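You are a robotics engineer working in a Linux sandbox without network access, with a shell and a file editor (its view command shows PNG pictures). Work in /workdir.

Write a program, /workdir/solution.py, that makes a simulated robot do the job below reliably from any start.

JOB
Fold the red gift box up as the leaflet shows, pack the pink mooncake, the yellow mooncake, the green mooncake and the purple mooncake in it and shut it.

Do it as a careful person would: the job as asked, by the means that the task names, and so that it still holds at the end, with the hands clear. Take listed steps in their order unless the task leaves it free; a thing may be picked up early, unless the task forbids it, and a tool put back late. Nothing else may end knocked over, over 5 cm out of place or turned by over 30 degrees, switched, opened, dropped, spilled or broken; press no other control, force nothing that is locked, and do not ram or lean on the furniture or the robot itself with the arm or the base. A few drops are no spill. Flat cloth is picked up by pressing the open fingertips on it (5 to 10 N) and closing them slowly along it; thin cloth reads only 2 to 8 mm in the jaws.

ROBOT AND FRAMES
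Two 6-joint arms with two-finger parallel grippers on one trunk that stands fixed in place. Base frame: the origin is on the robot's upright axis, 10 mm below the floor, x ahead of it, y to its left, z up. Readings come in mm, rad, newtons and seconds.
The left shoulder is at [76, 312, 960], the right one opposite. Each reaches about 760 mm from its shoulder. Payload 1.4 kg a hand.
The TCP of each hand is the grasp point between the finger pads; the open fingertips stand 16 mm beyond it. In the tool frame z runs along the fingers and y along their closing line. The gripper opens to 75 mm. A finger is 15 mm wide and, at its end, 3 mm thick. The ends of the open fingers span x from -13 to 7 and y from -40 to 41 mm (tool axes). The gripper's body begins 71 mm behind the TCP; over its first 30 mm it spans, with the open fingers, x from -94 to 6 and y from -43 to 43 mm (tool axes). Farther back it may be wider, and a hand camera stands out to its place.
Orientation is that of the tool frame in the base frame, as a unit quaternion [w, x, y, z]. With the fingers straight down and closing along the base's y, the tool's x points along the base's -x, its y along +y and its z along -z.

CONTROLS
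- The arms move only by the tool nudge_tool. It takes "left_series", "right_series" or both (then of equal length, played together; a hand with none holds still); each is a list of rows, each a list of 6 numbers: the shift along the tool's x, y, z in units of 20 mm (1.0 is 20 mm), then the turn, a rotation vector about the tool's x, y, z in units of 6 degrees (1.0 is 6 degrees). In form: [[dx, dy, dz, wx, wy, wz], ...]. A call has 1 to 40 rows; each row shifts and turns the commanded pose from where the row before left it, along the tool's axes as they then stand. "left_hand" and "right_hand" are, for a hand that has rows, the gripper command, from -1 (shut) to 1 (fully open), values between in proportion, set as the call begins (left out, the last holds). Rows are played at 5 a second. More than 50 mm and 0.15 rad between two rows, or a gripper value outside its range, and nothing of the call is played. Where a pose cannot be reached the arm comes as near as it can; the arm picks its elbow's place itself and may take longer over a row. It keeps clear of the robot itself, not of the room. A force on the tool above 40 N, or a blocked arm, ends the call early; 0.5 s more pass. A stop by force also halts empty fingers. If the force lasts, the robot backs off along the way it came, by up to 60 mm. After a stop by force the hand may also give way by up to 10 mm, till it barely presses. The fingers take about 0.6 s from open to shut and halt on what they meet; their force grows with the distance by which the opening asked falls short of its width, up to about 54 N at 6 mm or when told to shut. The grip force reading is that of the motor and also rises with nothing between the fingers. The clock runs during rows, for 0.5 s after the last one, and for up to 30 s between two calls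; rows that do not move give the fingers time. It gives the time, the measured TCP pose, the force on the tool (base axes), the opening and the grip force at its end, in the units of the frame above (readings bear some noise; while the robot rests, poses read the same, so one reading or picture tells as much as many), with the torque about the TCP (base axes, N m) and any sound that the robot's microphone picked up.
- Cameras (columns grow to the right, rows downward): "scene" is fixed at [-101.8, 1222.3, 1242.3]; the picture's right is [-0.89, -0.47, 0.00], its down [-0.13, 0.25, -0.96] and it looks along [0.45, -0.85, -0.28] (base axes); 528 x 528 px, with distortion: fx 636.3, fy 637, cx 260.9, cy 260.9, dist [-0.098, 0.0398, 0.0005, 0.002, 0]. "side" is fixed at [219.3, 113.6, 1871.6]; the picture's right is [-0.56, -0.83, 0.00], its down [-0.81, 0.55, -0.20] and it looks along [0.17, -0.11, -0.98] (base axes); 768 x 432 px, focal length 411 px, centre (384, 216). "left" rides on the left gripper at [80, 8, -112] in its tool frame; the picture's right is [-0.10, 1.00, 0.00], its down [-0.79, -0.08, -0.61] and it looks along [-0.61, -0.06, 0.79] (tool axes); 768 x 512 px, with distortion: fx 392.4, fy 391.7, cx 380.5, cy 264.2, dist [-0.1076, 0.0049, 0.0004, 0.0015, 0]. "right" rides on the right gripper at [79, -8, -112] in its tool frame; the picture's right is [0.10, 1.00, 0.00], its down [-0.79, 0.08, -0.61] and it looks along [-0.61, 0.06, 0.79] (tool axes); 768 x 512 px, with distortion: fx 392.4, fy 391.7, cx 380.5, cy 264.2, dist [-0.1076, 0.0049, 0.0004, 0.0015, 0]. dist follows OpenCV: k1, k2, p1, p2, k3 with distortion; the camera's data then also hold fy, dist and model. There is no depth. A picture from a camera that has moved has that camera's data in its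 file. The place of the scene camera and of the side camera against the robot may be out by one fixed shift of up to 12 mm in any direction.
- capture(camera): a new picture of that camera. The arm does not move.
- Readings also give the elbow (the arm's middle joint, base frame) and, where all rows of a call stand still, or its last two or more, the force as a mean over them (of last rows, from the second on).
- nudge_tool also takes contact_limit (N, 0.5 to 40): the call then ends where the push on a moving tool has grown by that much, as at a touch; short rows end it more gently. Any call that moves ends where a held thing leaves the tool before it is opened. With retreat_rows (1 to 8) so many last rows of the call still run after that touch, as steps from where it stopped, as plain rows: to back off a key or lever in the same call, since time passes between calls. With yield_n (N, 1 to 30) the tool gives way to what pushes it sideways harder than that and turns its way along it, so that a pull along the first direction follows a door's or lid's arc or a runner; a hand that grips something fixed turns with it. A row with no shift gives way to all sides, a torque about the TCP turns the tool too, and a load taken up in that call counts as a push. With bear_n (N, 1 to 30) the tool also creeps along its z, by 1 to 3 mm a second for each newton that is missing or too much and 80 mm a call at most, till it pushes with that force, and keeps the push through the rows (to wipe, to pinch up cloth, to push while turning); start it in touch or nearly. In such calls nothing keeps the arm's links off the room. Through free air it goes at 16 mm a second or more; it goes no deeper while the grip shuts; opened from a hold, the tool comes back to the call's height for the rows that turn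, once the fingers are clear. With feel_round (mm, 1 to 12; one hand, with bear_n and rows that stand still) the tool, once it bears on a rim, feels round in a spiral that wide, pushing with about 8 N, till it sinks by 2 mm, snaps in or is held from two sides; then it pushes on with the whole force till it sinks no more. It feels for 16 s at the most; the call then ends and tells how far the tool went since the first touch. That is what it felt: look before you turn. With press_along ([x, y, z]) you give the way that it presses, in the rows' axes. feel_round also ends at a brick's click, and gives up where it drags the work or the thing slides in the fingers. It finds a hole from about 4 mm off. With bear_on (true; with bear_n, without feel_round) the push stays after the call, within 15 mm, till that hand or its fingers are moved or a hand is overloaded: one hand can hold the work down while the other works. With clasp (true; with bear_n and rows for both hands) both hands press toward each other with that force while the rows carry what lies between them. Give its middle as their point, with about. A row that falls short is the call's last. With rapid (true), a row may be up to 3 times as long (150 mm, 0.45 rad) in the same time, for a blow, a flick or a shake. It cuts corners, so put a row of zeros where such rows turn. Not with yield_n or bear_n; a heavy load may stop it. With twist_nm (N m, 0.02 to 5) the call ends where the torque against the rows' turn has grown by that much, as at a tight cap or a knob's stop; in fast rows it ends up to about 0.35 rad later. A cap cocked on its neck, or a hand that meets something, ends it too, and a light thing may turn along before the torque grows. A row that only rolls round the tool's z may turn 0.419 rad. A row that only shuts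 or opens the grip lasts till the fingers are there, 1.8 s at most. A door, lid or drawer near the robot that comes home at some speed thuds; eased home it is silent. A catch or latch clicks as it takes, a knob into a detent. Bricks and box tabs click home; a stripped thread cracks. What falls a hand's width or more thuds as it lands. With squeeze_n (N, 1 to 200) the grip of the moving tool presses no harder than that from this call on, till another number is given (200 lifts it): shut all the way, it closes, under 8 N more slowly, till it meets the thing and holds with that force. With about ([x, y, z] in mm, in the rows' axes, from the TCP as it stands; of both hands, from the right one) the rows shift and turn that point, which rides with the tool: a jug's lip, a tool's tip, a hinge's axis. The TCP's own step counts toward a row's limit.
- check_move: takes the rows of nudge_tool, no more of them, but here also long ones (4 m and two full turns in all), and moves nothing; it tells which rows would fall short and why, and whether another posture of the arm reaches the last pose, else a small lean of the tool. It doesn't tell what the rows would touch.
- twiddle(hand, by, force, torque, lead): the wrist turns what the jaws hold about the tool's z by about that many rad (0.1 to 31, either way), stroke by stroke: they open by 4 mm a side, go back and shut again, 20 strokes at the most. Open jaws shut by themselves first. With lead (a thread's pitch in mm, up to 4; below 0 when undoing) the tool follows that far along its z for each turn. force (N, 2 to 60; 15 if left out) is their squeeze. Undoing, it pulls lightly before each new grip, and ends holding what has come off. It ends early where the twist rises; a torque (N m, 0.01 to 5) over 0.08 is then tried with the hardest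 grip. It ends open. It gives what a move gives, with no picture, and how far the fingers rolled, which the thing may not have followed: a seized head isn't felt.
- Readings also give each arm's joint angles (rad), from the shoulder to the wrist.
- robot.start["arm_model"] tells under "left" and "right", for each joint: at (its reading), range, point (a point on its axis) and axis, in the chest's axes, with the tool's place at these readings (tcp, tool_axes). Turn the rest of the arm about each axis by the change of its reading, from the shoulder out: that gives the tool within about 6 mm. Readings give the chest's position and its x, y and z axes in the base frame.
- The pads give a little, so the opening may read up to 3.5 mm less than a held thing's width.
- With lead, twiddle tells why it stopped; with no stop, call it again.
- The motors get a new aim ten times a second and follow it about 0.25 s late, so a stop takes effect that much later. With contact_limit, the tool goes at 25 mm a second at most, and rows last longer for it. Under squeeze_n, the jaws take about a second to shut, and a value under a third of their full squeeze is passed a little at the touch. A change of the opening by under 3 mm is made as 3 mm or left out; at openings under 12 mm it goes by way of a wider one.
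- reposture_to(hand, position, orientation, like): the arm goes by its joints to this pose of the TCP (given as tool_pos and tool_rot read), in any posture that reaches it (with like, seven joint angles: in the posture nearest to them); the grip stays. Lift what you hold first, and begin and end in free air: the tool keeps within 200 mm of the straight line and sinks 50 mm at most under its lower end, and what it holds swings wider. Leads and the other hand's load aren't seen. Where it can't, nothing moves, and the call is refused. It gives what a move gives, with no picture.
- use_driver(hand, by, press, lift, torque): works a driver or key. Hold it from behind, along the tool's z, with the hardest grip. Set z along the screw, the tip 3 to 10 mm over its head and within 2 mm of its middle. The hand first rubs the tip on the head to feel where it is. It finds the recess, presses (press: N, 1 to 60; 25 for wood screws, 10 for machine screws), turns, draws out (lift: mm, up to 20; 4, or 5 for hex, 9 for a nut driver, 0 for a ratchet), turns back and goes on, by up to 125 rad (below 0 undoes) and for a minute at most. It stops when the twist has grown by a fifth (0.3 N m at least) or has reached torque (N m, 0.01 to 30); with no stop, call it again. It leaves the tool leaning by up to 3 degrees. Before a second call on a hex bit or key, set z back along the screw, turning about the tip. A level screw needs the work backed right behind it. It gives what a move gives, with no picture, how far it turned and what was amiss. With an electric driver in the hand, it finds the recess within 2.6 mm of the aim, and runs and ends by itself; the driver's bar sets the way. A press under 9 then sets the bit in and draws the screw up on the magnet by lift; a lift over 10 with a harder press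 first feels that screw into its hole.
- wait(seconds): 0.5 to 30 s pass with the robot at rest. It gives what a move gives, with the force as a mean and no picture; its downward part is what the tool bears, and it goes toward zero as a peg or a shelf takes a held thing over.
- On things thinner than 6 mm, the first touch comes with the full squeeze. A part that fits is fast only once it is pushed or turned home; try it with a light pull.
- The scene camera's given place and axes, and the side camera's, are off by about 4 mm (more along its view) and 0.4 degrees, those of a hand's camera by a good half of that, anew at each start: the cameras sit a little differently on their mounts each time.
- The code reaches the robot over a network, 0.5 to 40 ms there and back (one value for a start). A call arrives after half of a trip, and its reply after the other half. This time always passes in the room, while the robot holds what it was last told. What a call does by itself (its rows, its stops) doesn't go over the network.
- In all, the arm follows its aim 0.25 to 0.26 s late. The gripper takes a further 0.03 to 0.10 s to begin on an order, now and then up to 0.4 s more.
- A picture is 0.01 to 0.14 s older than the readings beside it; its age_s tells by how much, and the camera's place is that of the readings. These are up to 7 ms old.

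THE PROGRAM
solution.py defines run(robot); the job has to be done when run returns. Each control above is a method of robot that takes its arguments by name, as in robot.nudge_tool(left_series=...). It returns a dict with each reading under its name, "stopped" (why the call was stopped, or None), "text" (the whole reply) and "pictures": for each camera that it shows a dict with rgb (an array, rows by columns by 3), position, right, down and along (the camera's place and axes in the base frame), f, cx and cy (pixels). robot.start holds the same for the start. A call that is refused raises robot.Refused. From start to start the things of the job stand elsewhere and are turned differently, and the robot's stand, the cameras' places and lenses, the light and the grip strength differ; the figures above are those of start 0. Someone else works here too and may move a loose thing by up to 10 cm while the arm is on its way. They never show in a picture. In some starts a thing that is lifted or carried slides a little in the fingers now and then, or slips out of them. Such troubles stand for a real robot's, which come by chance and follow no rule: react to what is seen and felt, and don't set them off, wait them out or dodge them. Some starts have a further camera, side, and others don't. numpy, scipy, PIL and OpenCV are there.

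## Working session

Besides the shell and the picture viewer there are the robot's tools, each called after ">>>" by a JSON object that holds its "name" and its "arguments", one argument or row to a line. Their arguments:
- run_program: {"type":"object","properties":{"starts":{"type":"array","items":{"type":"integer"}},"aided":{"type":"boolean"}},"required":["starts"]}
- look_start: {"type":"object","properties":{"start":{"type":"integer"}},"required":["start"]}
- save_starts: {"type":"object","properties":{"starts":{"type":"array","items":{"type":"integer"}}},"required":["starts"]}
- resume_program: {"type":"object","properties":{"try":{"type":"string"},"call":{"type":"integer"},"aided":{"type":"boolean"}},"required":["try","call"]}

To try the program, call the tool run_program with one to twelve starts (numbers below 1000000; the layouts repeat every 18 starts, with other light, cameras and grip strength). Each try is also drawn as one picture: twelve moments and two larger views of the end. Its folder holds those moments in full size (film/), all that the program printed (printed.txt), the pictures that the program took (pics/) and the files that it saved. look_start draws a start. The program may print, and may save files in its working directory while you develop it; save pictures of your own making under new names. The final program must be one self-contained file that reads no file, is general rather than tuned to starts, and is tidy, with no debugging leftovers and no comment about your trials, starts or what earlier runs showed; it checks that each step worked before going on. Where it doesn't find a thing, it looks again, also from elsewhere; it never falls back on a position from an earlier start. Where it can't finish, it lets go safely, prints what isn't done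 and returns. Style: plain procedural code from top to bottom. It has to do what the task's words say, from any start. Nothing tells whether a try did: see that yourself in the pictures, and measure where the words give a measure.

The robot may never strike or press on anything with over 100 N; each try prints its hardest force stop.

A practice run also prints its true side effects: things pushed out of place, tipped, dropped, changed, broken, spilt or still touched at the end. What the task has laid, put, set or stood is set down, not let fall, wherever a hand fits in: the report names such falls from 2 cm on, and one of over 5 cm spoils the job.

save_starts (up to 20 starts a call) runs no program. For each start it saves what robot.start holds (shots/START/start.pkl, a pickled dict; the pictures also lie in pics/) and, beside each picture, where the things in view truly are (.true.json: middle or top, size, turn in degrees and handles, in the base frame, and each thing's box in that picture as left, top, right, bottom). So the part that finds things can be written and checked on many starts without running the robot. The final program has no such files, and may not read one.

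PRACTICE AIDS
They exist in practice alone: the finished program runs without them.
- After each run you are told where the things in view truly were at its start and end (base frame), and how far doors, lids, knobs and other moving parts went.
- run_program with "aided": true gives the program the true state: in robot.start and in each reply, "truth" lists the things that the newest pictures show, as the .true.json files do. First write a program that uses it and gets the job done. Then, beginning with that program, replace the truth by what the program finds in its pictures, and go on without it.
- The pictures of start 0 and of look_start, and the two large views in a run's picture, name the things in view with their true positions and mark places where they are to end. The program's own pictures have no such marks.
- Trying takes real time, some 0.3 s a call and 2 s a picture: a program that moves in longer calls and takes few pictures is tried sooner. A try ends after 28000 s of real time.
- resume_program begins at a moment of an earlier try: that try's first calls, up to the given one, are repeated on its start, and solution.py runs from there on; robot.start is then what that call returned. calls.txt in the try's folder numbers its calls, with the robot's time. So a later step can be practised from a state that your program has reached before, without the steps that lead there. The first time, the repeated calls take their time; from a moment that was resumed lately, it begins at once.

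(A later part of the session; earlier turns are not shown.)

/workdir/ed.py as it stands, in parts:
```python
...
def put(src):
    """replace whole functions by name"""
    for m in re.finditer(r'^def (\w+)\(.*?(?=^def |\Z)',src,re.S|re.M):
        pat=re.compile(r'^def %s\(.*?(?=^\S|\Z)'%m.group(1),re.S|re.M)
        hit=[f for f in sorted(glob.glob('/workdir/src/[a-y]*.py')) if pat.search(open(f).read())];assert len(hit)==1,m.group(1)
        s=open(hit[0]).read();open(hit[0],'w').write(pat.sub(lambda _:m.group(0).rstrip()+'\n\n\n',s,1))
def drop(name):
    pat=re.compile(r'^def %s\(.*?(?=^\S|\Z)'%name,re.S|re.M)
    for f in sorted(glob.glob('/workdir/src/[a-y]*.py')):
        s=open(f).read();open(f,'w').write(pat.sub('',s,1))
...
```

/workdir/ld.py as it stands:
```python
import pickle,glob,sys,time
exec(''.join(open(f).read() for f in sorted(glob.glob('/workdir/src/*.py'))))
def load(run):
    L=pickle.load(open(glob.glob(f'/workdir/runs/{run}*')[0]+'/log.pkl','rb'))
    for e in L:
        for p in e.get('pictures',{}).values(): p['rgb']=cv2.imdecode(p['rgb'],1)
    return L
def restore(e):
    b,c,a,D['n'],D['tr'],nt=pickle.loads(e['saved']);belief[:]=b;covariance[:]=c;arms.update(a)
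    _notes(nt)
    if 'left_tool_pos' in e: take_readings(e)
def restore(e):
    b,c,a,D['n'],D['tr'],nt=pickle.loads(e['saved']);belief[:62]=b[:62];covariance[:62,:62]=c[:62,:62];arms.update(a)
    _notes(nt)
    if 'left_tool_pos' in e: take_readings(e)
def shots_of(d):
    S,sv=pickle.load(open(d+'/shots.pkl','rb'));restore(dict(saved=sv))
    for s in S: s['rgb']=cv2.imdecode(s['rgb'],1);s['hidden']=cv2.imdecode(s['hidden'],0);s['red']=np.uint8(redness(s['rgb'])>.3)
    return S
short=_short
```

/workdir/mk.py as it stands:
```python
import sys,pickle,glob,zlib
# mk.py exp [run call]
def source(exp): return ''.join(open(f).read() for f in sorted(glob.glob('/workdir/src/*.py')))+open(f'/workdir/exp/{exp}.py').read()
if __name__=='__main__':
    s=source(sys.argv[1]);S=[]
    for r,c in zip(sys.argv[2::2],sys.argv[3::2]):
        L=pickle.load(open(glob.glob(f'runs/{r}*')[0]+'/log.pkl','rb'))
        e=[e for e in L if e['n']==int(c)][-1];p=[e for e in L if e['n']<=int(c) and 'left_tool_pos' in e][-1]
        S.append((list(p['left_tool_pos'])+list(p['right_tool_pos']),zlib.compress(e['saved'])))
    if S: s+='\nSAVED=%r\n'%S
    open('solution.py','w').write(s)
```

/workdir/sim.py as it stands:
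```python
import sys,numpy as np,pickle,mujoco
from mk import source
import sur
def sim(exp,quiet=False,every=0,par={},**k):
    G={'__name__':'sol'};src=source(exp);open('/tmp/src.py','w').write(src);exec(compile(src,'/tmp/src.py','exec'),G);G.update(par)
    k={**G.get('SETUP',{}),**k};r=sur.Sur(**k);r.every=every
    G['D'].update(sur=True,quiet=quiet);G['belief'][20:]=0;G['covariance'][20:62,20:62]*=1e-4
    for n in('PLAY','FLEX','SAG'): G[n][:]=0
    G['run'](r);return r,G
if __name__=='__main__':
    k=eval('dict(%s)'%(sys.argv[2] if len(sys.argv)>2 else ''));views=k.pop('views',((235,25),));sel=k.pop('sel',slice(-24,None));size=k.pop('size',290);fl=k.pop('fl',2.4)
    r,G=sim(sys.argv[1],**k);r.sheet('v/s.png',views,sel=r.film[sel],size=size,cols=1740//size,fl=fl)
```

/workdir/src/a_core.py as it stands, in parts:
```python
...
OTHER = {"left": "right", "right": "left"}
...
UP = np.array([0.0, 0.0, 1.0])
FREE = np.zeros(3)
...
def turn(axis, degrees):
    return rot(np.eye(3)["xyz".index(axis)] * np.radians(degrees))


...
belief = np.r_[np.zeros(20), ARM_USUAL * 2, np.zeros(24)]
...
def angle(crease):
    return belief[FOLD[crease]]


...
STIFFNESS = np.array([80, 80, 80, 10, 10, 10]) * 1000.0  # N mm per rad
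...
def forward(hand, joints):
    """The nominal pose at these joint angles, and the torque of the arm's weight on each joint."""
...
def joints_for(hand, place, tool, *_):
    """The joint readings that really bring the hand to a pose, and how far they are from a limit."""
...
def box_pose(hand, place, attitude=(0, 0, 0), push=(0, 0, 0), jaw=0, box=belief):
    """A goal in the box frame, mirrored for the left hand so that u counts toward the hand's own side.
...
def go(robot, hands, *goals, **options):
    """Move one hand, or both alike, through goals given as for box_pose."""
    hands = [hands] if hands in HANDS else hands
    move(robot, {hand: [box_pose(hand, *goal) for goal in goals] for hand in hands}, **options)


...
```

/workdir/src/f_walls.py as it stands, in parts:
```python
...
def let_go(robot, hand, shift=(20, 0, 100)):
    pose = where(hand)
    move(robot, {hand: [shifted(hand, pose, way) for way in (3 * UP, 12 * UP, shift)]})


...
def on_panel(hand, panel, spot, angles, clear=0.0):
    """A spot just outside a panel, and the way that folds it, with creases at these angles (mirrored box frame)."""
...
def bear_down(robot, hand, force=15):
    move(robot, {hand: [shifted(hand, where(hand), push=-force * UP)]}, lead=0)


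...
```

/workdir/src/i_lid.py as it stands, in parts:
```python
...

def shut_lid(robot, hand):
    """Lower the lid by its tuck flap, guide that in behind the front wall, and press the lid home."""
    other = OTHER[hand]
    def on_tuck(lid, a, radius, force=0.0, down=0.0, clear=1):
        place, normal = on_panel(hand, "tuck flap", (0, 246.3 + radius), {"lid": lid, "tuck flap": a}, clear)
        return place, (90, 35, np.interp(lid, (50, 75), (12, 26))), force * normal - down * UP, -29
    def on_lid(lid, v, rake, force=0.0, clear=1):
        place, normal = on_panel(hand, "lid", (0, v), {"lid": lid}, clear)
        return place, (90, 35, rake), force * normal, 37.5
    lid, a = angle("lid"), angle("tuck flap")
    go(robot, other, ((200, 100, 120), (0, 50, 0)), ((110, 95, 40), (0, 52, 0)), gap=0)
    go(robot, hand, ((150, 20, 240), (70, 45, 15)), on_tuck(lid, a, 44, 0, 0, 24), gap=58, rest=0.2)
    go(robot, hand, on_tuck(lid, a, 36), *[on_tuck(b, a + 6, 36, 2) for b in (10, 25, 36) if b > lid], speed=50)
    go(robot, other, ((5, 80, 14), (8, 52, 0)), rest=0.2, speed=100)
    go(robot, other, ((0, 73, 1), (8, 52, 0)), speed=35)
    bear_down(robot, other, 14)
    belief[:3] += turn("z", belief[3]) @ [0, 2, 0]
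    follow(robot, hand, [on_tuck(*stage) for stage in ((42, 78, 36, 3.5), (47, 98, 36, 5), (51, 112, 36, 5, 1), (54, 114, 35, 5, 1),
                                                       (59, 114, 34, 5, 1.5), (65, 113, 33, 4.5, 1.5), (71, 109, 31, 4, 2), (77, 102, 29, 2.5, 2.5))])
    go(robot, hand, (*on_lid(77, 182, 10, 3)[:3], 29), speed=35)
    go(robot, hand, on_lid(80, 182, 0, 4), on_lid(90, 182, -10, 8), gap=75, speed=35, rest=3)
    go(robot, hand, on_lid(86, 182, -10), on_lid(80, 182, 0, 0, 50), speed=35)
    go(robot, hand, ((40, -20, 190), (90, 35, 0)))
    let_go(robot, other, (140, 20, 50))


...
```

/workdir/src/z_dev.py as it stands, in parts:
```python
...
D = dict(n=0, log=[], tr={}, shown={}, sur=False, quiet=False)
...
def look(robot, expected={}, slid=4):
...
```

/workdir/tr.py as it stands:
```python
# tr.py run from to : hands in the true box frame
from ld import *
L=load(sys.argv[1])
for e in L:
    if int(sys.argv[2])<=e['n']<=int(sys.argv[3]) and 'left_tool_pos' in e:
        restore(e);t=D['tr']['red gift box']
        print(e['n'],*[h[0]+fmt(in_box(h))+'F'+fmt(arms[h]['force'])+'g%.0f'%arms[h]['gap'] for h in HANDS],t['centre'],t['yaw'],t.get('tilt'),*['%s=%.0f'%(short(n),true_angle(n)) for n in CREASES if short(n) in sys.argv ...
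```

```bash
cd /workdir && python3 tr.py 079_start23 495 560 L TF BW 2>&1 | cut -c1-170
```

```text
495 l(193 -60 151)F(-2 0 0)g44 r(242 28 184)F(0 0 -2)g0 [407.0, -7.0, 737.0] -95.0 0 BW=90 L=-3 TF=48
496 l(246 -8 182)F(-3 0 0)g0 r(242 28 186)F(-1 0 -1)g0 [407.0, -7.0, 737.0] -95.0 0 BW=90 L=-3 TF=48
501 l(109 91 37)F(1 0 1)g0 r(242 26 186)F(-2 1 -1)g0 [407.0, -7.0, 737.0] -95.0 0 BW=90 L=-3 TF=48
502 l(107 95 37)F(0 1 0)g0 r(2 78 234)F(-3 -2 -1)g58 [407.0, -7.0, 737.0] -95.0 0 BW=90 L=-3 TF=48
503 l(107 95 37)F(-1 0 1)g0 r(7 -17 160)F(3 1 1)g58 [407.0, -7.0, 737.0] -95.0 0 BW=91 L=37 TF=57
504 l(1 78 9)F(1 0 0)g0 r(7 -17 160)F(3 2 2)g58 [407.0, -7.0, 737.0] -95.0 0 BW=91 L=37 TF=57
505 l(-2 74 0)F(1 0 1)g0 r(7 -17 160)F(3 1 2)g58 [407.0, -7.0, 737.0] -95.0 0 BW=91 L=37 TF=57
506 l(1 75 -7)F(0 -2 11)g0 r(7 -17 160)F(3 2 2)g58 [407.0, -7.0, 737.0] -95.0 0 BW=91 L=37 TF=57
507 l(1 73 -8)F(0 -1 11)g0 r(8 -25 134)F(-2 0 4)g58 [407.0, -7.0, 737.0] -95.0 0 BW=91 L=45 TF=78
508 l(1 73 -8)F(1 0 11)g0 r(6 -14 123)F(-4 -1 5)g59 [409.0, -7.0, 737.0] -95.0 0 BW=91 L=46 TF=105
509 l(1 73 -8)F(0 -1 12)g0 r(3 -9 112)F(-3 0 4)g59 [409.0, -7.0, 737.0] -95.0 0 BW=91 L=46 TF=121
510 l(1 73 -8)F(0 -1 12)g0 r(3 -1 110)F(1 1 1)g58 [409.0, -6.0, 737.0] -96.0 0 BW=91 L=31 TF=118
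511 l(1 73 -8)F(0 0 11)g0 r(2 -5 105)F(3 1 3)g58 [409.0, -6.0, 737.0] -96.0 0 BW=91 L=34 TF=117
512 l(1 73 -8)F(-1 -1 12)g0 r(1 -8 100)F(1 0 4)g58 [409.0, -6.0, 737.0] -96.0 0 BW=91 L=38 TF=117
513 l(1 73 -8)F(2 -1 12)g0 r(1 -11 94)F(0 -1 8)g58 [409.0, -6.0, 737.0] -96.0 0 BW=91 L=43 TF=119
514 l(1 73 -8)F(0 -2 11)g0 r(0 -18 85)F(1 1 9)g59 [409.0, -6.0, 737.0] -96.0 0 BW=91 L=50 TF=121
515 l(0 74 -4)F(-1 2 3)g0 r(-6 -2 84)F(-1 -2 3)g58 [409.0, -6.0, 737.0] -96.0 0 BW=91 L=50 TF=134
516 l(-1 74 -4)F(0 1 2)g0 r(-6 -2 84)F(-1 -2 3)g58 [409.0, -6.0, 737.0] -96.0 0 BW=91 L=50 TF=134
517 l(-1 74 -4)F(0 1 1)g0 r(-5 -2 82)F(-1 -1 4)g58 [409.0, -6.0, 737.0] -96.0 0 BW=91 L=50 TF=135
518 l(-1 74 -4)F(0 1 0)g0 r(-5 4 78)F(-1 -1 10)g75 [409.0, -6.0, 737.0] -96.0 0 BW=91 L=41 TF=130
519 l(-1 74 -4)F(0 1 0)g0 r(-2 -23 120)F(2 1 0)g75 [388.0, -4.0, 737.0] -95.0 0 BW=91 L=25 TF=86
520 l(-1 74 -4)F(0 0 0)g0 r(36 -15 192)F(-1 0 0)g75 [388.0, -4.0, 737.0] -95.0 0 BW=90 L=21 TF=72
521 l(138 102 50)F(-4 0 1)g0 r(40 -20 191)F(1 1 -1)g75 [388.0, -4.0, 737.0] -95.0 0 BW=90 L=21 TF=72
522 l(245 -11 185)F(2 -1 1)g0 r(244 30 184)F(-4 1 -1)g0 [388.0, -4.0, 737.0] -95.0 0 BW=90 L=21 TF=72
527 l(109 91 42)F(1 0 1)g0 r(244 51 184)F(-3 1 -2)g0 [388.0, -4.0, 737.0] -95.0 0 BW=90 L=21 TF=72
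528 l(108 95 42)F(0 0 1)g0 r(3 -6 185)F(-2 -2 -1)g58 [388.0, -4.0, 737.0] -95.0 0 BW=90 L=21 TF=72
529 l(108 95 42)F(1 1 1)g0 r(5 -8 141)F(2 2 0)g59 [388.0, -4.0, 737.0] -95.0 0 BW=90 L=32 TF=99
530 l(3 79 13)F(1 0 1)g0 r(5 -7 141)F(1 2 2)g59 [388.0, -4.0, 737.0] -95.0 0 BW=90 L=32 TF=100
531 l(1 74 2)F(1 0 1)g0 r(5 -7 141)F(1 1 1)g59 [388.0, -4.0, 737.0] -95.0 0 BW=90 L=32 TF=100
532 l(5 74 -7)F(0 -2 12)g0 r(5 -7 141)F(0 2 2)g59 [388.0, -4.0, 737.0] -95.0 0 BW=90 L=32 TF=100
533 l(5 72 -7)F(0 0 11)g0 r(9 -18 132)F(1 1 0)g58 [388.0, -4.0, 737.0] -95.0 0 BW=90 L=34 TF=100
534 l(5 72 -7)F(-1 -1 11)g0 r(4 -5 124)F(-1 0 2)g58 [388.0, -4.0, 737.0] -95.0 0 BW=90 L=29 TF=111
535 l(5 72 -7)F(0 -1 11)g0 r(3 -5 113)F(-2 -1 3)g58 [388.0, -4.0, 737.0] -95.0 0 BW=90 L=33 TF=118
536 l(5 72 -7)F(0 0 11)g0 r(3 -5 108)F(2 0 3)g58 [388.0, -4.0, 737.0] -96.0 0 BW=90 L=35 TF=119
537 l(5 72 -7)F(0 -1 11)g0 r(2 -7 104)F(1 1 3)g58 [388.0, -4.0, 737.0] -96.0 0 BW=90 L=37 TF=119
538 l(5 72 -7)F(0 -1 11)g0 r(2 -10 99)F(1 -1 4)g58 [388.0, -4.0, 737.0] -96.0 0 BW=90 L=41 TF=121
539 l(5 72 -7)F(0 0 11)g0 r(1 -14 90)F(0 0 8)g58 [388.0, -4.0, 737.0] -96.0 0 BW=91 L=48 TF=123
540 l(5 72 -7)F(-1 -1 12)g0 r(9 -31 64)F(1 2 5)g58 [385.0, -11.0, 737.0] -96.0 0 BW=91 L=74 TF=118
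541 l(4 73 -3)F(-1 1 3)g0 r(8 -34 64)F(0 1 3)g58 [385.0, -11.0, 737.0] -97.0 0 BW=91 L=80 TF=111
542 l(3 73 -4)F(0 1 2)g0 r(7 -34 64)F(-1 0 1)g58 [387.0, -11.0, 737.0] -97.0 0 BW=91 L=80 TF=107
543 l(3 73 -4)F(0 1 1)g0 r(8 -34 63)F(-1 0 1)g58 [387.0, -11.0, 737.0] -97.0 0 BW=91 L=80 TF=107
544 l(3 73 -4)F(0 0 0)g0 r(14 -28 63)F(-2 -3 9)g75 [387.0, -11.0, 737.0] -97.0 0 BW=91 L=91 TF=89
545 l(3 73 -4)F(0 0 1)g0 r(1 -23 119)F(3 2 0)g75 [387.0, -11.0, 737.0] -97.0 0 BW=91 L=91 TF=89
546 l(3 73 -4)F(-1 0 0)g0 r(36 -15 192)F(0 0 -2)g75 [387.0, -11.0, 737.0] -97.0 0 BW=91 L=91 TF=89
547 l(146 103 48)F(-3 0 1)g0 r(41 -21 190)F(0 0 0)g75 [386.0, -10.0, 737.0] -97.0 0 BW=91 L=91 TF=89
548 l(246 -15 184)F(2 0 -1)g0 r(245 33 184)F(-3 2 -1)g0 [386.0, -10.0, 737.0] -97.0 0 BW=91 L=91 TF=89
```

```bash
cd /workdir && wc sur.py sim.py && head -c 1500 sur.py && grep -n "SOUND" runs/079_start23/out.txt runs/079_start32/out.txt | cut -c1-150; python3 tr.py 079_start32 466 487 L TF | cut -d' ' -f1,7- | cut -c1-150;  python3 tr.py 079_start35 489 536 L TF | cut -d' ' -f1,7- | cut -c1-150
```

```text
  158   747 13851 sur.py
   12    29   773 sim.py
  170   776 14624 total
"""Local stand-in for the robot, built from measured figures; only for roughing out motions."""
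import numpy as np, mujoco, cv2
from scipy.spatial import ConvexHull
from scipy.spatial.transform import Rotation as Rot
import lib1 as K
H=('left','right')
def panels():
    P={'base':(None,None,None,[(-88,-64),(88,-64),(88,64),(-88,64)],0)}
    P['front wall']=('base',(0,-64),(0,-1),[(-86,-64),(86,-64),(86,-122.7),(-86,-122.7)],172)
    P['back wall']=('base',(0,64),(0,1),[(-86,64),(86,64),(86,122.7),(-86,122.7)],172)
    P['lid']=('back wall',(0,122.7),(0,1),[(-78,122.7),(78,122.7),(78,246.3),(-78,246.3)],156)
    P['tuck flap']=('lid',(0,246.3),(0,1),[(s*u,v) for s in(1,-1) for u,v in[(73,246.3),(73,280),(70,290),(62,297.5),(52,300.3)]],146)
    for n,s in(('right ',1),('left ',-1)):
        m=lambda L,t=1:[(s*u,t*v) for u,v in L]
        P[n+'outer wall']=('base',(88.5*s,0),(s,0),m([(88.5,-64.5),(93,-66.3),(146.5,-66.3),(146.5,66.3),(93,66.3),(88.5,64.5)]),128)
        P[n+'wall top']=(n+'outer wall',(146.5*s,0),(s,0),m([(146.5,-61.8),(153,-61.8),(153,61.8),(146.5,61.8)]),124)
        P[n+'inner wall']=(n+'wall top',(153*s,0),(s,0),m([(153,-61.6),(209.5,-58.7),(209.5,58.7),(153,61.6)]),124)
        for e,t in(('front',-1),('back',1)):
            P[n+e+' ear']=(e+' wall',(85.2*s,0),(s,0),m([(85.2,68.2),(141.5,68.2),(145.7,72.5),(145.7,104.6),(120.7,118.4),(85.2,120.7)],t),53)
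        P[n+'lid wing']=('lid',(77.5*s,0),(s,0),m([(77.5,125),(87,127.3),(97,134),(107,144.6),(117,159runs/079_start23/out.txt:285:   SOUND ['heard: click, click']
runs/079_start23/out.txt:314:   SOUND ['heard: click, click']
runs/079_start32/out.txt:248:   SOUND ['heard: click, click']
runs/079_start32/out.txt:284:   SOUND ['heard: click, click']
466 r(241 -36 185)F(0 0 0)g0 [411.0, -88.0, 735.0] -80.0 0 L=-3 TF=48
467 r(1 82 236)F(-3 -2 -2)g58 [411.0, -88.0, 735.0] -80.0 0 L=-3 TF=48
468 r(5 -19 163)F(3 0 1)g58 [411.0, -88.0, 735.0] -80.0 0 L=36 TF=56
469 r(5 -19 163)F(2 -1 1)g58 [411.0, -88.0, 735.0] -80.0 0 L=36 TF=56
470 r(5 -19 163)F(3 0 1)g58 [411.0, -88.0, 735.0] -80.0 0 L=36 TF=56
471 r(5 -19 163)F(3 0 2)g58 [411.0, -88.0, 735.0] -80.0 0 L=36 TF=56
472 r(6 -28 134)F(-2 -1 4)g58 [411.0, -88.0, 735.0] -79.0 0 L=44 TF=77
473 r(5 -11 122)F(-3 -1 4)g58 [412.0, -88.0, 735.0] -79.0 0 L=44 TF=115
474 r(5 -16 110)F(-4 -1 4)g58 [412.0, -88.0, 735.0] -79.0 0 L=50 TF=116
475 r(6 -18 103)F(-1 -2 2)g58 [412.0, -88.0, 735.0] -79.0 0 L=54 TF=116
476 r(6 -21 97)F(-1 -1 3)g58 [412.0, -88.0, 735.0] -79.0 0 L=56 TF=116
477 r(5 -23 87)F(-1 -1 1)g58 [412.0, -88.0, 735.0] -79.0 0 L=58 TF=116
478 r(5 -25 81)F(0 0 2)g58 [412.0, -88.0, 735.0] -79.0 0 L=61 TF=116
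479 r(4 -29 71)F(-2 -2 5)g58 [412.0, -88.0, 735.0] -79.0 0 L=69 TF=115
480 r(0 -23 78)F(-7 -3 11)g60 [412.0, -87.0, 735.0] -79.0 0 L=67 TF=116
481 r(8 -28 62)F(-2 -1 6)g74 [412.0, -87.0, 735.0] -79.0 0 L=91 TF=89
482 r(0 -24 119)F(3 1 0)g74 [412.0, -87.0, 735.0] -79.0 0 L=91 TF=89
483 r(40 -12 190)F(1 0 -1)g74 [412.0, -87.0, 735.0] -79.0 0 L=91 TF=89
484 r(41 -20 189)F(0 0 -2)g74 [410.0, -87.0, 735.0] -78.0 0 L=91 TF=89
485 r(244 -33 186)F(-2 2 -1)g0 [410.0, -87.0, 735.0] -78.0 0 L=91 TF=89
489 r(244 17 187)F(-1 0 -2)g0 [405.0, 0.0, 751.0] -92.0 0 L=-3 TF=47
490 r(2 85 236)F(-4 -2 -2)g58 [405.0, 0.0, 751.0] -92.0 0 L=-3 TF=47
491 r(7 -14 163)F(3 1 2)g58 [405.0, 0.0, 751.0] -92.0 0 L=37 TF=56
492 r(8 -14 163)F(2 2 1)g58 [405.0, 0.0, 751.0] -92.0 0 L=37 TF=56
493 r(8 -14 163)F(3 1 2)g58 [405.0, 0.0, 751.0] -92.0 0 L=37 TF=56
494 r(8 -14 163)F(2 2 1)g58 [405.0, 0.0, 751.0] -92.0 0 L=37 TF=56
495 r(8 -25 136)F(-2 -1 3)g58 [405.0, 0.0, 751.0] -92.0 0 L=46 TF=75
496 r(7 -14 125)F(-4 -1 6)g58 [405.0, 0.0, 751.0] -92.0 0 L=47 TF=111
497 r(2 2 118)F(-1 1 1)g58 [405.0, 1.0, 751.0] -92.0 0 L=31 TF=127
498 r(3 6 114)F(2 1 0)g58 [401.0, 1.0, 751.0] -93.0 0 L=20 TF=99
499 r(2 1 110)F(3 1 4)g58 [400.0, 2.0, 751.0] -94.0 0 L=23 TF=98
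500 r(1 -2 105)F(3 1 6)g58 [399.0, 3.0, 751.0] -95.0 0 L=26 TF=100
501 r(0 -7 100)F(3 1 6)g58 [398.0, 4.0, 751.0] -97.0 0 L=30 TF=101
502 r(0 -9 94)F(0 0 12)g59 [398.0, 4.0, 751.0] -98.0 0 L=34 TF=103
503 r(-1 10 112)F(-1 -1 2)g57 [400.0, 3.0, 751.0] -96.0 0 L=19 TF=87
504 r(-1 11 113)F(-2 -1 2)g57 [400.0, 3.0, 751.0] -96.0 0 L=19 TF=87
505 r(1 11 111)F(-2 0 2)g57 [400.0, 3.0, 751.0] -96.0 0 L=19 TF=87
506 r(-2 23 99)F(0 -2 16)g75 [394.0, -7.0, 790.0] -81.0 38 L=55 TF=84
507 r(-3 -20 118)F(2 1 0)g75 [374.0, -6.0, 751.0] -78.0 0 L=18 TF=73
508 r(37 -15 190)F(0 1 -1)g75 [374.0, -6.0, 751.0] -78.0 0 L=21 TF=54
509 r(40 -20 189)F(-1 -1 -1)g75 [374.0, -6.0, 751.0] -78.0 0 L=23 TF=54
510 r(246 17 183)F(-4 0 0)g0 [390.0, -10.0, 751.0] -72.0 0 L=23 TF=60
515 r(233 -45 183)F(-4 1 -1)g0 [390.0, -10.0, 751.0] -72.0 0 L=24 TF=60
516 r(4 6 212)F(1 0 2)g58 [390.0, -10.0, 751.0] -72.0 0 L=24 TF=60
517 r(9 -19 153)F(3 0 1)g58 [390.0, -10.0, 751.0] -72.0 0 L=39 TF=70
518 r(9 -18 154)F(2 1 1)g58 [390.0, -10.0, 751.0] -72.0 0 L=39 TF=70
519 r(9 -18 154)F(2 1 2)g58 [390.0, -10.0, 751.0] -72.0 0 L=39 TF=70
520 r(9 -18 154)F(3 2 1)g58 [390.0, -10.0, 751.0] -72.0 0 L=39 TF=70
521 r(9 -23 136)F(-1 -2 3)g58 [390.0, -10.0, 751.0] -72.0 0 L=44 TF=86
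522 r(6 -8 125)F(-2 -1 4)g58 [391.0, -10.0, 751.0] -73.0 0 L=44 TF=119
523 r(4 -5 112)F(-1 0 3)g58 [391.0, -10.0, 751.0] -72.0 0 L=44 TF=127
524 r(4 -5 108)F(2 1 2)g58 [391.0, -10.0, 751.0] -73.0 0 L=35 TF=120
525 r(3 -7 105)F(2 0 1)g58 [391.0, -10.0, 751.0] -73.0 0 L=37 TF=119
526 r(3 -9 99)F(1 0 4)g58 [391.0, -10.0, 751.0] -73.0 0 L=40 TF=121
527 r(4 -13 92)F(2 1 5)g58 [391.0, -10.0, 751.0] -73.0 0 L=44 TF=121
528 r(5 -19 84)F(2 2 7)g58 [391.0, -10.0, 751.0] -73.0 0 L=52 TF=122
529 r(-2 -2 82)F(-2 -2 6)g58 [391.0, -9.0, 751.0] -73.0 0 L=51 TF=137
530 r(0 1 79)F(-2 0 9)g75 [391.0, -10.0, 751.0] -71.0 0 L=49 TF=132
531 r(1 -25 119)F(3 0 1)g75 [372.0, -16.0, 751.0] -72.0 0 L=28 TF=93
532 r(38 -14 189)F(0 0 -1)g75 [373.0, -16.0, 751.0] -72.0 0 L=23 TF=73
533 r(40 -21 189)F(0 0 -1)g75 [373.0, -16.0, 751.0] -72.0 0 L=23 TF=73
534 r(238 -63 184)F(-2 2 0)g0 [373.0, -16.0, 751.0] -72.0 0 L=23 TF=73
```

```bash
cd /workdir && cat > t.py <<'E'
from ld import *
belief[:4]=400,0,740,-90
def stiff(h,g):
    j=joints_for(h,*g)[0];here=forward(h,j)[0]
    J=np.array([(forward(h,j+s)[0]-here)*1e4 for s in np.eye(6)*1e-4]).T
    return J@np.diag(1/STIFFNESS)@J.T
for bx in ((400,0),(420,-140)):
  belief[:2]=bx
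  for att in ((90,35,12),(90,35,52),(90,15,52),(-90,0,52),(-90,15,52),(-90,30,52),(-90,15,60),(-90,15,0),(-90,15,-8)):
    g=box_pose('right',(0,-46,80),att);C=stiff('right',g)
    e=np.array([.97,0,-.25]);n=np.array([.25,0,.97])
    print(bx,att,'m%.2f'%joints_for('right',*g)[1],np.degrees(joints_for('right',*g)[0]),'radial %.1f tang %.1f u %.1f'%(e@C@e,n@C@n,C[1,1]), 'm start %.2f'%joints_for('right',*box_pose('right',(0,80,235),(*att[:2],20)))[1])
E
python3 t.py
```

```text
(400, 0) (90, 35, 12) m0.90 [ 43.   18.  123.4   3.6  73.8 -38. ] radial 5.4 tang 6.5 u 6.0 m start 0.78
(400, 0) (90, 35, 52) m0.60 [ 62.1  22.2 140.8 -37.6 121.7 -26. ] radial 1.8 tang 6.9 u 6.8 m start 0.78
(400, 0) (90, 15, 52) m0.83 [ 65.4  26.3 127.3 -13.1 130.1 -31.2] radial 1.7 tang 5.8 u 6.9 m start 0.26
(400, 0) (-90, 0, 52) m-0.35 [ 60.7  20.7 138.8 -12.5 132.9 138.3] radial 2.1 tang 7.6 u 6.4 m start -0.11
(400, 0) (-90, 15, 52) m-0.41 [ 57.9  21.5 148.  -33.5 125.2 141.5] radial 2.2 tang 8.5 u 5.9 m start -0.11
(400, 0) (-90, 30, 52) m-0.50 [ 55.2  28.2 154.6 -56.8 117.7 146.7] radial 2.4 tang 9.2 u 5.2 m start -0.15
(400, 0) (-90, 15, 60) m-0.39 [ 61.2  27.8 149.7 -46.1 133.7 140.5] radial 1.8 tang 8.1 u 5.7 m start -0.11
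(400, 0) (-90, 15, 0) m-0.16 [ 36.1  25.6 111.4  33.3  77.2 127.2] radial 6.3 tang 5.1 u 5.4 m start -0.11
(400, 0) (-90, 15, -8) m-0.09 [ 33.9  31.3 102.5  44.1  72.3 123.1] radial 6.5 tang 4.5 u 5.1 m start -0.11
(420, -140) (90, 35, 12) m0.71 [ 19.1   8.8 134.5  10.7  62.1 -60.6] radial 6.1 tang 5.5 u 4.7 m start 0.79
(420, -140) (90, 35, 52) m0.18 [ 38.8  10.7 164.9 -55.5 102.4 -40.3] radial 1.7 tang 8.1 u 5.9 m start 0.79
(420, -140) (90, 15, 52) m0.33 [ 46.6  11.5 155.9 -36.  117.3 -47.8] radial 1.5 tang 6.4 u 6.5 m start 0.57
(420, -140) (-90, 0, 52) m0.07 [ 35.3   8.6 164.6 -40.2 116.8 114.1] radial 2.1 tang 8.6 u 5.6 m start 0.20
(420, -140) (-90, 15, 52) m-0.03 [ 28.4  15.5 169.7 -58.4 103.3 119.5] radial 2.3 tang 9.2 u 4.9 m start 0.21
(420, -140) (-90, 30, 52) m-0.16 [ 22.   30.5 172.4 -81.7  90.3 126.9] radial 2.4 tang 8.9 u 4.2 m start 0.19
(420, -140) (-90, 15, 60) m-0.03 [ 32.3  30.8 172.5 -83.1 110.4 119.7] radial 1.7 tang 8.9 u 4.9 m start 0.21
(420, -140) (-90, 15, 0) m0.26 [ 12.9  19.7 120.5  36.3  74.9 103.3] radial 6.9 tang 4.0 u 4.1 m start 0.21
(420, -140) (-90, 15, -8) m0.31 [ 12.   26.3 110.9  47.8  73.3 100.2] radial 7.1 tang 3.4 u 4.1 m start 0.21
```

```bash
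cd /workdir && cat ed.py | head -30; cat exp/j.py; cat > t.py <<'E'
from ed import *
drop('follow')
put('''def shut_lid(robot, hand):
    """Lower the lid by its tuck flap, guide that in behind the front wall, and press the lid home.

    The lower finger holds the flap in while the upper one keeps the lid from springing up.
    """
    other = OTHER[hand]
    def on_tuck(lid, a, radius=36, force=0.0, down=0.0, clear=1):
        place, normal = on_panel(hand, "tuck flap", (0, 246.3 + radius), {"lid": lid, "tuck flap": a}, clear)
        return place, (90, 22, np.interp(lid + a, (45, 110), (18, 52))), force * normal - down * UP, -18
    def on_lid(lid, rake, push=FREE, clear=1):
        return on_panel(hand, "lid", (0, 222), {"lid": lid}, clear)[0], (90, 22, rake), push, 18
    lid, a = angle("lid"), angle("tuck flap")
    go(robot, other, ((200, 100, 120), (0, 50, 0)), ((110, 95, 40), (0, 52, 0)), gap=0)
    go(robot, hand, ((150, 20, 240), (70, 45, 15)), on_tuck(lid, a, 42, clear=24), gap=36, rest=0.2)
    go(robot, hand, on_tuck(lid, a), *[on_tuck(b, a + 6, force=2) for b in (10, 25, 36) if b > lid], speed=50)
    go(robot, other, ((5, 80, 14), (8, 52, 0)), rest=0.2, speed=100)
    go(robot, other, ((0, 73, 1), (8, 52, 0)), speed=35)
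    bear_down(robot, other, 14)
    belief[:3] += turn("z", belief[3]) @ [0, 2, 0]
    go(robot, hand, *[on_tuck(*stage) for stage in ((42, 78, 37, 3.4), (48, 96, 38, 4.3, 1), (55, 108, 38, 4.5, 1.8), (62, 113, 38, 4.5, 2.2))],
       on_lid(68, 48, (0, 3.5, -2.5)), on_lid(74, 33, (0, 1, -3)), on_lid(82, 12, -4 * UP), on_lid(90, -6, -8 * UP), speed=25, rest=3)
    go(robot, hand, on_lid(88, -6), on_lid(84, 0, clear=50), speed=35)
    go(robot, hand, ((40, -20, 190), (90, 35, 0)))
    let_go(robot, other, (140, 20, 50))
''')
E
python3 t.py; cat > exp/a.py <<'E'
def main(robot):
    D['split']=['shut_lid']
    look(robot); shut_lid(robot,'right'); look(robot, {"lid": 90, "tuck flap": 90})
E
python3 mk.py a 079_start23 495 079_start35 483 079_start32 460
```

```text
import glob,re
def rep(a,b,n=1):
    hit=[f for f in sorted(glob.glob('/workdir/src/*.py')) if a in open(f).read()]
    assert len(hit)==1 or n!=1 and hit,(hit,a[:60])
    for f in hit:
        s=open(f).read();assert n!=1 or s.count(a)==1,(s.count(a),a[:60]);open(f,'w').write(s.replace(a,b))
def put(src):
    """replace whole functions by name"""
    for m in re.finditer(r'^def (\w+)\(.*?(?=^def |\Z)',src,re.S|re.M):
        pat=re.compile(r'^def %s\(.*?(?=^\S|\Z)'%m.group(1),re.S|re.M)
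        hit=[f for f in sorted(glob.glob('/workdir/src/[a-y]*.py')) if pat.search(open(f).read())];assert len(hit)==1,m.group(1)
        s=open(hit[0]).read();open(hit[0],'w').write(pat.sub(lambda _:m.group(0).rstrip()+'\n\n\n',s,1))
def drop(name):
    pat=re.compile(r'^def %s\(.*?(?=^\S|\Z)'%name,re.S|re.M)
    for f in sorted(glob.glob('/workdir/src/[a-y]*.py')):
        s=open(f).read();open(f,'w').write(pat.sub('',s,1))
def show(*names):
    s=''.join(open(f).read() for f in sorted(glob.glob('/workdir/src/[a-y]*.py')))
    for n in names: print(re.search(r'^def %s\(.*?(?=^\S|\Z)'%n,s,re.S|re.M).group(0).rstrip())
if __name__=='__main__':
    import sys;show(*sys.argv[1:])
def main(robot):
    job(robot)
```

>>> {"name": "resume_program", "arguments": {
  "try": "079_start23",
  "call": 495,
  "aided": true
}}

```text
start 23: the program ran to its end; ended at 906 s after 29 calls; force stops 0; side effects: none; picture: runs/080_start23/film.png
truly, at the start (base frame, mm): red gift box middle [434.0, -126.0, 737.0], turned 14.0 degrees; pink mooncake middle [453.0, -355.0, 747.0], turned -56.0 degrees; red gift box inside top [433.0, -122.0, 738.0], turned 14.0 degrees; yellow mooncake middle [325.0, -306.0, 747.0], turned -94.0 degrees; green mooncake middle [618.0, 198.0, 747.0], turned -134.0 degrees; purple mooncake middle [615.0, 21.0, 747.0], turned -7.0 degrees; red gift box left front ear middle [346.0, -242.0, 737.0], turned to -0.0 degrees (shut 90.0, open 0.0); red gift box left wall top middle [289.0, -162.0, 737.0], turned to 0.0 degrees (shut 90.0, open 0.0); red gift box left inner wall middle [258.0, -170.0, 737.0], turned to 0.0 degrees (shut 90.0, open 0.0); red gift box left outer wall middle [320.0, -154.0, 737.0], turned to 0.0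 degrees (shut 90.0, open 0.0); red gift box front wall middle [456.0, -216.0, 737.0], turned to 0.0 degrees (shut 90.0, open 0.0); red gift box left back ear middle [302.0, -64.0, 737.0], turned to 0.0 degrees (shut 90.0, open 0.0); red gift box back wall middle [412.0, -36.0, 737.0], turned to -0.0 degrees (shut 90.0, open 0.0); red gift box tuck flap middle [369.0, 138.0, 737.0], turned to -0.0 degrees (shut 90.0, open 0.0); red gift box right front ear middle [566.0, -188.0, 737.0], turned to -0.0 degrees (shut 90.0, open 0.0); red gift box left lid wing middle [294.0, 31.0, 737.0], turned to 0.0 degrees (shut 90.0, open 0.0)
truly, at the end (base frame, mm): red gift box middle [415.0, -15.0, 737.0], turned -85.0 degrees; pink mooncake middle [450.0, -42.0, 750.0], turned -80.0 degrees; red gift box inside top [419.0, -14.0, 738.0], turned -85.0 degrees; yellow mooncake middle [400.0, -49.0, 750.0], turned -75.0 degrees; green mooncake middle [448.0, 18.0, 750.0], turned -87.0 degrees; purple mooncake middle [393.0, 11.0, 750.0], turned 1.0 degrees; red gift box right lid wing middle [420.0, -89.0, 814.0], turned to 97.5 degrees (shut 90.0, open 0.0); red gift box right wall top middle [423.0, -100.0, 795.0], turned to 80.4 degrees (shut 90.0, open 0.0); red gift box left lid wing middle [407.0, 59.0, 814.0], turned to 97.4 degrees (shut 90.0, open 0.0); red gift box left wall top middle [408.0, 70.0, 795.0], turned to 80.2 degrees (shut 90.0, open 0.0); red gift box right outer wall middle [423.0, -103.0, 766.0], turned to 89.6 degrees (shut 90.0, open 0.0); red gift box right front ear middle [388.0, -102.0, 764.0], turned to 89.6 degrees (shut 90.0, open 0.0); red gift box right inner wall middle [422.0, -96.0, 767.0], turned to 98.8 degrees (shut 90.0, open 0.0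); red gift box right back ear middle [457.0, -97.0, 764.0], turned to 89.6 degrees (shut 90.0, open 0.0); red gift box left outer wall middle [408.0, 73.0, 766.0], turned to 89.6 degrees (shut 90.0, open 0.0); red gift box left back ear middle [443.0, 73.0, 764.0], turned to 89.6 degrees (shut 90.0, open 0.0)
truly, parts that move: red gift box left front ear turns from 90 (shut) to 0 (open) degrees: -0 at the start, -0 to 154 on the way, 89.6 at the end; red gift box left wall top turns from 90 (shut) to 0 (open) degrees: 0 at the start, 0 to 96.9 on the way, 80.2 at the end; red gift box left inner wall turns from 90 (shut) to 0 (open) degrees: 0 at the start, 0 to 109.5 on the way, 99 at the end; red gift box left outer wall turns from 90 (shut) to 0 (open) degrees: 0 at the start, 0 to 91.1 on the way, 89.6 at the end; red gift box front wall turns from 90 (shut) to 0 (open) degrees: 0 at the start, 0 to 127.6 on the way, 90.9 at the end; red gift box left back ear turns from 90 (shut) to 0 (open) degrees: 0 at the start, -44.3 to 139.7 on the way, 89.6 at the end; red gift box back wall turns from 90 (shut) to 0 (open) degrees: -0 at the start, -0.1 to 152.9 on the way, 91.3 at the end; red gift box tuck flap turns from 90 (shut) to 0 (open) degrees: -0 at the start, -0.9 to 94.5 on the way, 40.9 at the end
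```

```bash
cd /workdir; ./o
```

```text
== runs/080_start23
496 stand_b l(245 -12 185)e(0 3 -3)F(-1 -3 -1) r(243 31 185)e(-1 -4 1)F(-1 -1 -1) BL=750,-150,868/-99 BW=90 FW=91 GM=444,19,750/-96 L=-3 LBE=90 LFE=90 LIW=99 LLW=98 LOW=90 LWT=80 PM=389,22,750/-9 PM=4
498 LOOK (48 94) e(-1.1 1.1 0.3) LWT=80-22 LBE=90-11 RWT=80-9 RFE=90-11 RBE=90-11
499 move l(200 100 120)e(1 3 -4)F(0 -4 -1)   
500 move l(110 95 40)e(-3 -3 0)F(-1 -1 1)   
501 move r(150 20 240)e(-3 -5 2)F(0 3 1)g36.0/0   
502 move r(2 71 235)e(-3 -3 -2)F(3 -4 -2)g36.0/0   
503 move r(2 60 214)e(2 0 0)F(-2 3 2)g36.0/0 TF=50  
504 move r(3 25 205)e(1 -10 -7)F(-1 2 2)g35.8/0 L=15 TF=55  
505 move r(4 -10 188)e(2 -4 -6)F(-2 2 2)g35.8/0 L=27 TF=59  
506 move r(5 -32 171)e(2 -3 -5)F(-1 1 1)g35.8/0 L=37  
507 shut_li l(5 80 14)e(-2 -4 -7)F(0 1 0)   
508 shut_li l(0 73 1)e(-1 1 -2)F(0 1 0) ROW=93  
509 bear_do l(-1 74 -1)e(3 0 -7)F(1 -2 12)   
510 move r(5 -41 147)e(2 -5 -7)F(0 -2 4)g36.0/0 L=45 TF=77  
511 move r(5 -40 125)e(3 -4 -3)F(0 -5 6)g36.0/0 L=50 TF=90  
512 move r(5 -39 108)e(6 -1 11)F(1 -13 11)g36.2/0 GM=447,19,750/-93 L=53 PM=391,18,750/-5 PM=442,-41,750/-86 RGB=411,-10,737/-91 TF=94 YM=392,-42,750/-82  
513 move r(5 -39 93)e(20 -5 -1)F(3 -11 6)g35.8/0 GM=447,16,752/-85t3 L=72 PM=392,8,755/2t3 PM=450,-44,752/-78t3 RGB=415,-18,740/-84t3 TF=82 YM=400,-52,755/-74t3  
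514 move r(-5 -40 85)e(29 -11 -17)F(6 -8 4)g35.8/0 BW=89 L=86 TF=59  
515 move r(-4 -47 79)e(15 -3 -10)F(1 0 0)g36.2/0 GM=448,17,750/-87 L=81 PM=393,11,750/1 PM=450,-42,750/-80 RGB=416,-15,737/-85 TF=62 YM=400,-49,750/-75  
516 move r(-1 -52 71)e(9 0 -8)F(2 -2 1)g36.2/0 BW=91 L=86 TF=50  
517 move r(1 -54 62)e(9 1 2)F(2 -3 11)g35.8/0 TF=38  
518 move r(1 -53 66)e(6 0 1)F(2 -1 0)g36.0/0 TF=40  
519 move r(0 -48 120)e(1 -1 -3)F(0 0 -2)g36.0/0 L=60  
520 shut_li r(40 -20 190)e(2 6 1)F(0 1 -1)g36.0/0 L=53  
521 let_go l(144 97 42)e(2 4 0)F(-1 -5 1) ROW=90  
522 stand_b l(245 -11 185)e(0 3 -2)F(0 3 0) r(243 31 185)e(1 -1 -1)F(-1 -4 -1)   
524 LOOK (93 66) e(-1.7 0.9 0.0) L=53+0 TF=41-2 LWT=80-22 LBE=90-11 RWT=80-9 RFE=90-11 RBE=90-11
END t=0 BL=750,-150,868/-99 BW=91 FW=91 GM=448,18,750/-87 L=53 LBE=90 LFE=90 LIW=99 LLW=97 LOW=90 LWT=80 PM=393,11,750/1 PM=450,-42,750/-80 RBE=90 RFE=90 RGB=415,-15,737/-85 RIW=99 RLW=98 ROW=90 RWT=8
```

```bash
cd /workdir && cat > t.py <<'E'
from ed import *
put('''def shut_lid(robot, hand):
    """Lower the lid by its tuck flap, guide that in behind the front wall, and press the lid home.

    The lower finger holds the flap in while the upper one keeps the lid from springing up.
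    """
    other = OTHER[hand]
    def on_tuck(lid, a, force=0.0, down=0.0, radius=34, gap=50, clear=1):
        place, normal = on_panel(hand, "tuck flap", (0, 246.3 + radius), {"lid": lid, "tuck flap": a}, clear)
        return place, (90, 15, np.interp(lid + a, (45, 110), (18, 52))), force * normal - down * UP, -gap / 2
    def on_lid(lid, rake, push=FREE, clear=1):
        return on_panel(hand, "lid", (0, 222), {"lid": lid}, clear)[0], (90, 15, rake), push, 18
    lid, a = angle("lid"), angle("tuck flap")
    go(robot, other, ((200, 100, 120), (0, 50, 0)), ((110, 95, 40), (0, 52, 0)), gap=0)
    go(robot, hand, ((150, 20, 240), (70, 45, 15)), on_tuck(lid, a, radius=42, clear=24), gap=50, rest=0.2)
    go(robot, hand, on_tuck(lid, a), *[on_tuck(b, a + 6, 1.5) for b in (10, 25, 36) if b > lid], speed=50)
    go(robot, other, ((5, 80, 14), (8, 52, 0)), rest=0.2, speed=100)
    go(robot, other, ((0, 73, 1), (8, 52, 0)), speed=35)
    bear_down(robot, other, 14)
    belief[:3] += turn("z", belief[3]) @ [0, 2, 0]
    go(robot, hand, on_tuck(42, 78, 3), on_tuck(48, 95, 4.3, 0.7), on_tuck(54, 106, 4.5, 1.6), speed=25)
    go(robot, hand, on_tuck(55, 107, 4.5, 1.7, 35, 36), gap=36)
    go(robot, hand, on_tuck(62, 113, 4.5, 2.2, 37, 36), on_lid(68, 48, (0, 3.5, -2.5)), on_lid(74, 33, (0, 1, -3)),
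       on_lid(82, 12, -4 * UP), on_lid(90, -6, -8 * UP), speed=25, rest=3)
    go(robot, hand, on_lid(88, -6), on_lid(84, 0, clear=50), speed=35)
    go(robot, hand, ((40, -20, 190), (90, 35, 0)))
    let_go(robot, other, (140, 20, 50))
''')
E
python3 t.py; python3 mk.py a 079_start23 495 079_start35 483 079_start32 460
```

```text
(no output)
```

>>> {"name": "resume_program", "arguments": {
  "try": "079_start23",
  "call": 495,
  "aided": true
}}

```text
start 23: the program ran to its end; ended at 908 s after 30 calls; force stops 0; side effects: none; picture: runs/081_start23/film.png
truly, at the start (base frame, mm): red gift box middle [434.0, -126.0, 737.0], turned 14.0 degrees; pink mooncake middle [453.0, -355.0, 747.0], turned -56.0 degrees; red gift box inside top [433.0, -122.0, 738.0], turned 14.0 degrees; yellow mooncake middle [325.0, -306.0, 747.0], turned -94.0 degrees; green mooncake middle [618.0, 198.0, 747.0], turned -134.0 degrees; purple mooncake middle [615.0, 21.0, 747.0], turned -7.0 degrees; red gift box left front ear middle [346.0, -242.0, 737.0], turned to -0.0 degrees (shut 90.0, open 0.0); red gift box left wall top middle [289.0, -162.0, 737.0], turned to 0.0 degrees (shut 90.0, open 0.0); red gift box left inner wall middle [258.0, -170.0, 737.0], turned to 0.0 degrees (shut 90.0, open 0.0); red gift box left outer wall middle [320.0, -154.0, 737.0], turned to 0.0 degrees (shut 90.0, open 0.0); red gift box front wall middle [456.0, -216.0, 737.0], turned to 0.0 degrees (shut 90.0, open 0.0); red gift box left back ear middle [302.0, -64.0, 737.0], turned to 0.0 degrees (shut 90.0, open 0.0); red gift box back wall middle [412.0, -36.0, 737.0], turned to -0.0 degrees (shut 90.0, open 0.0); red gift box tuck flap middle [369.0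, 138.0, 737.0], turned to -0.0 degrees (shut 90.0, open 0.0); red gift box right front ear middle [566.0, -188.0, 737.0], turned to -0.0 degrees (shut 90.0, open 0.0); red gift box left lid wing middle [294.0, 31.0, 737.0], turned to 0.0 degrees (shut 90.0, open 0.0)
truly, at the end (base frame, mm): red gift box middle [407.0, -6.0, 737.0], turned -94.0 degrees; pink mooncake middle [436.0, -38.0, 750.0], turned -88.0 degrees; red gift box inside top [411.0, -7.0, 738.0], turned -94.0 degrees; yellow mooncake middle [386.0, -37.0, 750.0], turned -85.0 degrees; green mooncake middle [443.0, 21.0, 750.0], turned -95.0 degrees; red gift box left wall top middle [413.0, 79.0, 795.0], turned to 80.2 degrees (shut 90.0, open 0.0); red gift box right wall top middle [401.0, -91.0, 795.0], turned to 80.3 degrees (shut 90.0, open 0.0); red gift box left outer wall middle [413.0, 82.0, 766.0], turned to 89.6 degrees (shut 90.0, open 0.0); red gift box right outer wall middle [401.0, -95.0, 766.0], turned to 89.6 degrees (shut 90.0, open 0.0); red gift box left inner wall middle [412.0, 75.0, 767.0], turned to 99.0 degrees (shut 90.0, open 0.0); red gift box right inner wall middle [401.0, -88.0, 767.0], turned to 98.8 degrees (shut 90.0, open 0.0); red gift box left lid wing middle [411.0, 68.0, 771.0], turned to 97.4 degrees (shut 90.0, open 0.0); red gift box right lid wing middle [401.0, -80.0, 771.0], turned to 97.6 degrees (shut 90.0, open 0.0); red gift box lid middle [407.0, -6.0, 792.0], turned to 90.8 degrees (shut 90.0, open 0.0); red gift box back wall middle [470.0, -11.0, 766.0], turned to 91.3 degrees (shut 90.0, open 0.0); red gift box tuck flap middle [346.0, -2.0, 764.0], turned to 88.8 degrees (shut 90.0, open 0.0)
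truly, parts that move: red gift box left front ear turns from 90 (shut) to 0 (open) degrees: -0 at the start, -0 to 89.6 on the way, 89.6 at the end; red gift box left wall top turns from 90 (shut) to 0 (open) degrees: 0 at the start, 0 to 80.2 on the way, 80.2 at the end; red gift box left inner wall turns from 90 (shut) to 0 (open) degrees: 0 at the start, 0 to 99 on the way, 99 at the end; red gift box left outer wall turns from 90 (shut) to 0 (open) degrees: 0 at the start, 0 to 89.6 on the way, 89.6 at the end; red gift box front wall turns from 90 (shut) to 0 (open) degrees: 0 at the start, 0 to 90.6 on the way, 89.1 at the end; red gift box left back ear turns from 90 (shut) to 0 (open) degrees: 0 at the start, 0 to 0 on the way, 0 at the end; red gift box back wall turns from 90 (shut) to 0 (open) degrees: -0 at the start, -0 to 91.3 on the way, 91.3 at the end; red gift box tuck flap turns from 90 (shut) to 0 (open) degrees: -0 at the start, -0 to 114.6 on the way, 88.8 at the end
```

```bash
cd /workdir; ./o | tail -22 | cut -c1-130
```

```text
504 move r(3 33 208)e(2 -7 -5)F(-2 2 2)g50.2/0 L=14 TF=55  
505 move r(4 -2 193)e(1 -1 -4)F(-2 1 1)g50.2/0 L=26 TF=58  
506 move r(5 -25 176)e(2 -1 -3)F(-2 2 1)g50.2/0 L=36  
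507 shut_li l(5 80 14)e(-2 -4 -6)F(0 2 1)   
508 shut_li l(0 73 1)e(-1 0 -2)F(0 1 0)   
509 bear_do l(-1 73 -1)e(3 1 -7)F(-1 0 12)   
510 move r(5 -34 154)e(2 -5 -5)F(-1 -1 4)g50.2/0 L=44 TF=76  
511 move r(5 -34 135)e(3 -2 -4)F(-1 -3 3)g50.2/0 L=50 ROW=93 TF=92  
512 move r(5 -33 120)e(2 -4 -5)F(-1 -3 3)g50.2/0 TF=105  
513 shut_li r(4 -38 111)e(5 1 -2)F(0 -1 4)g36.5/1 L=54 TF=109  
514 move r(4 -39 95)e(4 1 0)F(0 -4 3)g36.6/1 L=60 TF=115  
515 move r(-3 -40 85)e(8 -1 -2)F(4 -4 2)g36.2/3 L=68 TF=112  
516 move r(-2 -47 78)e(7 2 -2)F(0 -1 1)g35.8/1 L=73 TF=102  
517 move r(-1 -52 71)e(4 4 -4)F(2 -2 1)g35.8/0 L=83 LOW=93 TF=96  
518 move r(1 -53 63)e(5 4 -4)F(2 -2 6)g35.7/0 L=91 TF=89  
519 move r(1 -53 66)e(3 -1 -5)F(-1 0 -2)g35.7/0   
520 move r(0 -48 120)e(2 -2 -4)F(0 0 -1)g35.7/0 LOW=90  
521 shut_li r(40 -20 190)e(3 3 2)F(0 2 2)g35.7/0 ROW=90  
522 let_go l(142 92 42)e(0 9 0)F(0 -5 0)   
523 stand_b l(245 -10 185)e(-1 3 -1)F(1 3 1) r(243 30 185)e(1 -2 0)F(-1 -3 -1)   
525 LOOK (95 78) e(-1.8 0.0 0.4) L=91-4 TF=89+1 LWT=80-21 LBE=90-11 RWT=80-9 RFE=90-11 RBE=90-11
END t=0 BL=750,-150,868/-99 BW=91 FW=89 GM=443,21,750/-95 L=91 LBE=90 LFE=90 LIW=99 LLW=97 LOW=90 LWT=80 PM=388,23,750/-7 PM=436,-
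```

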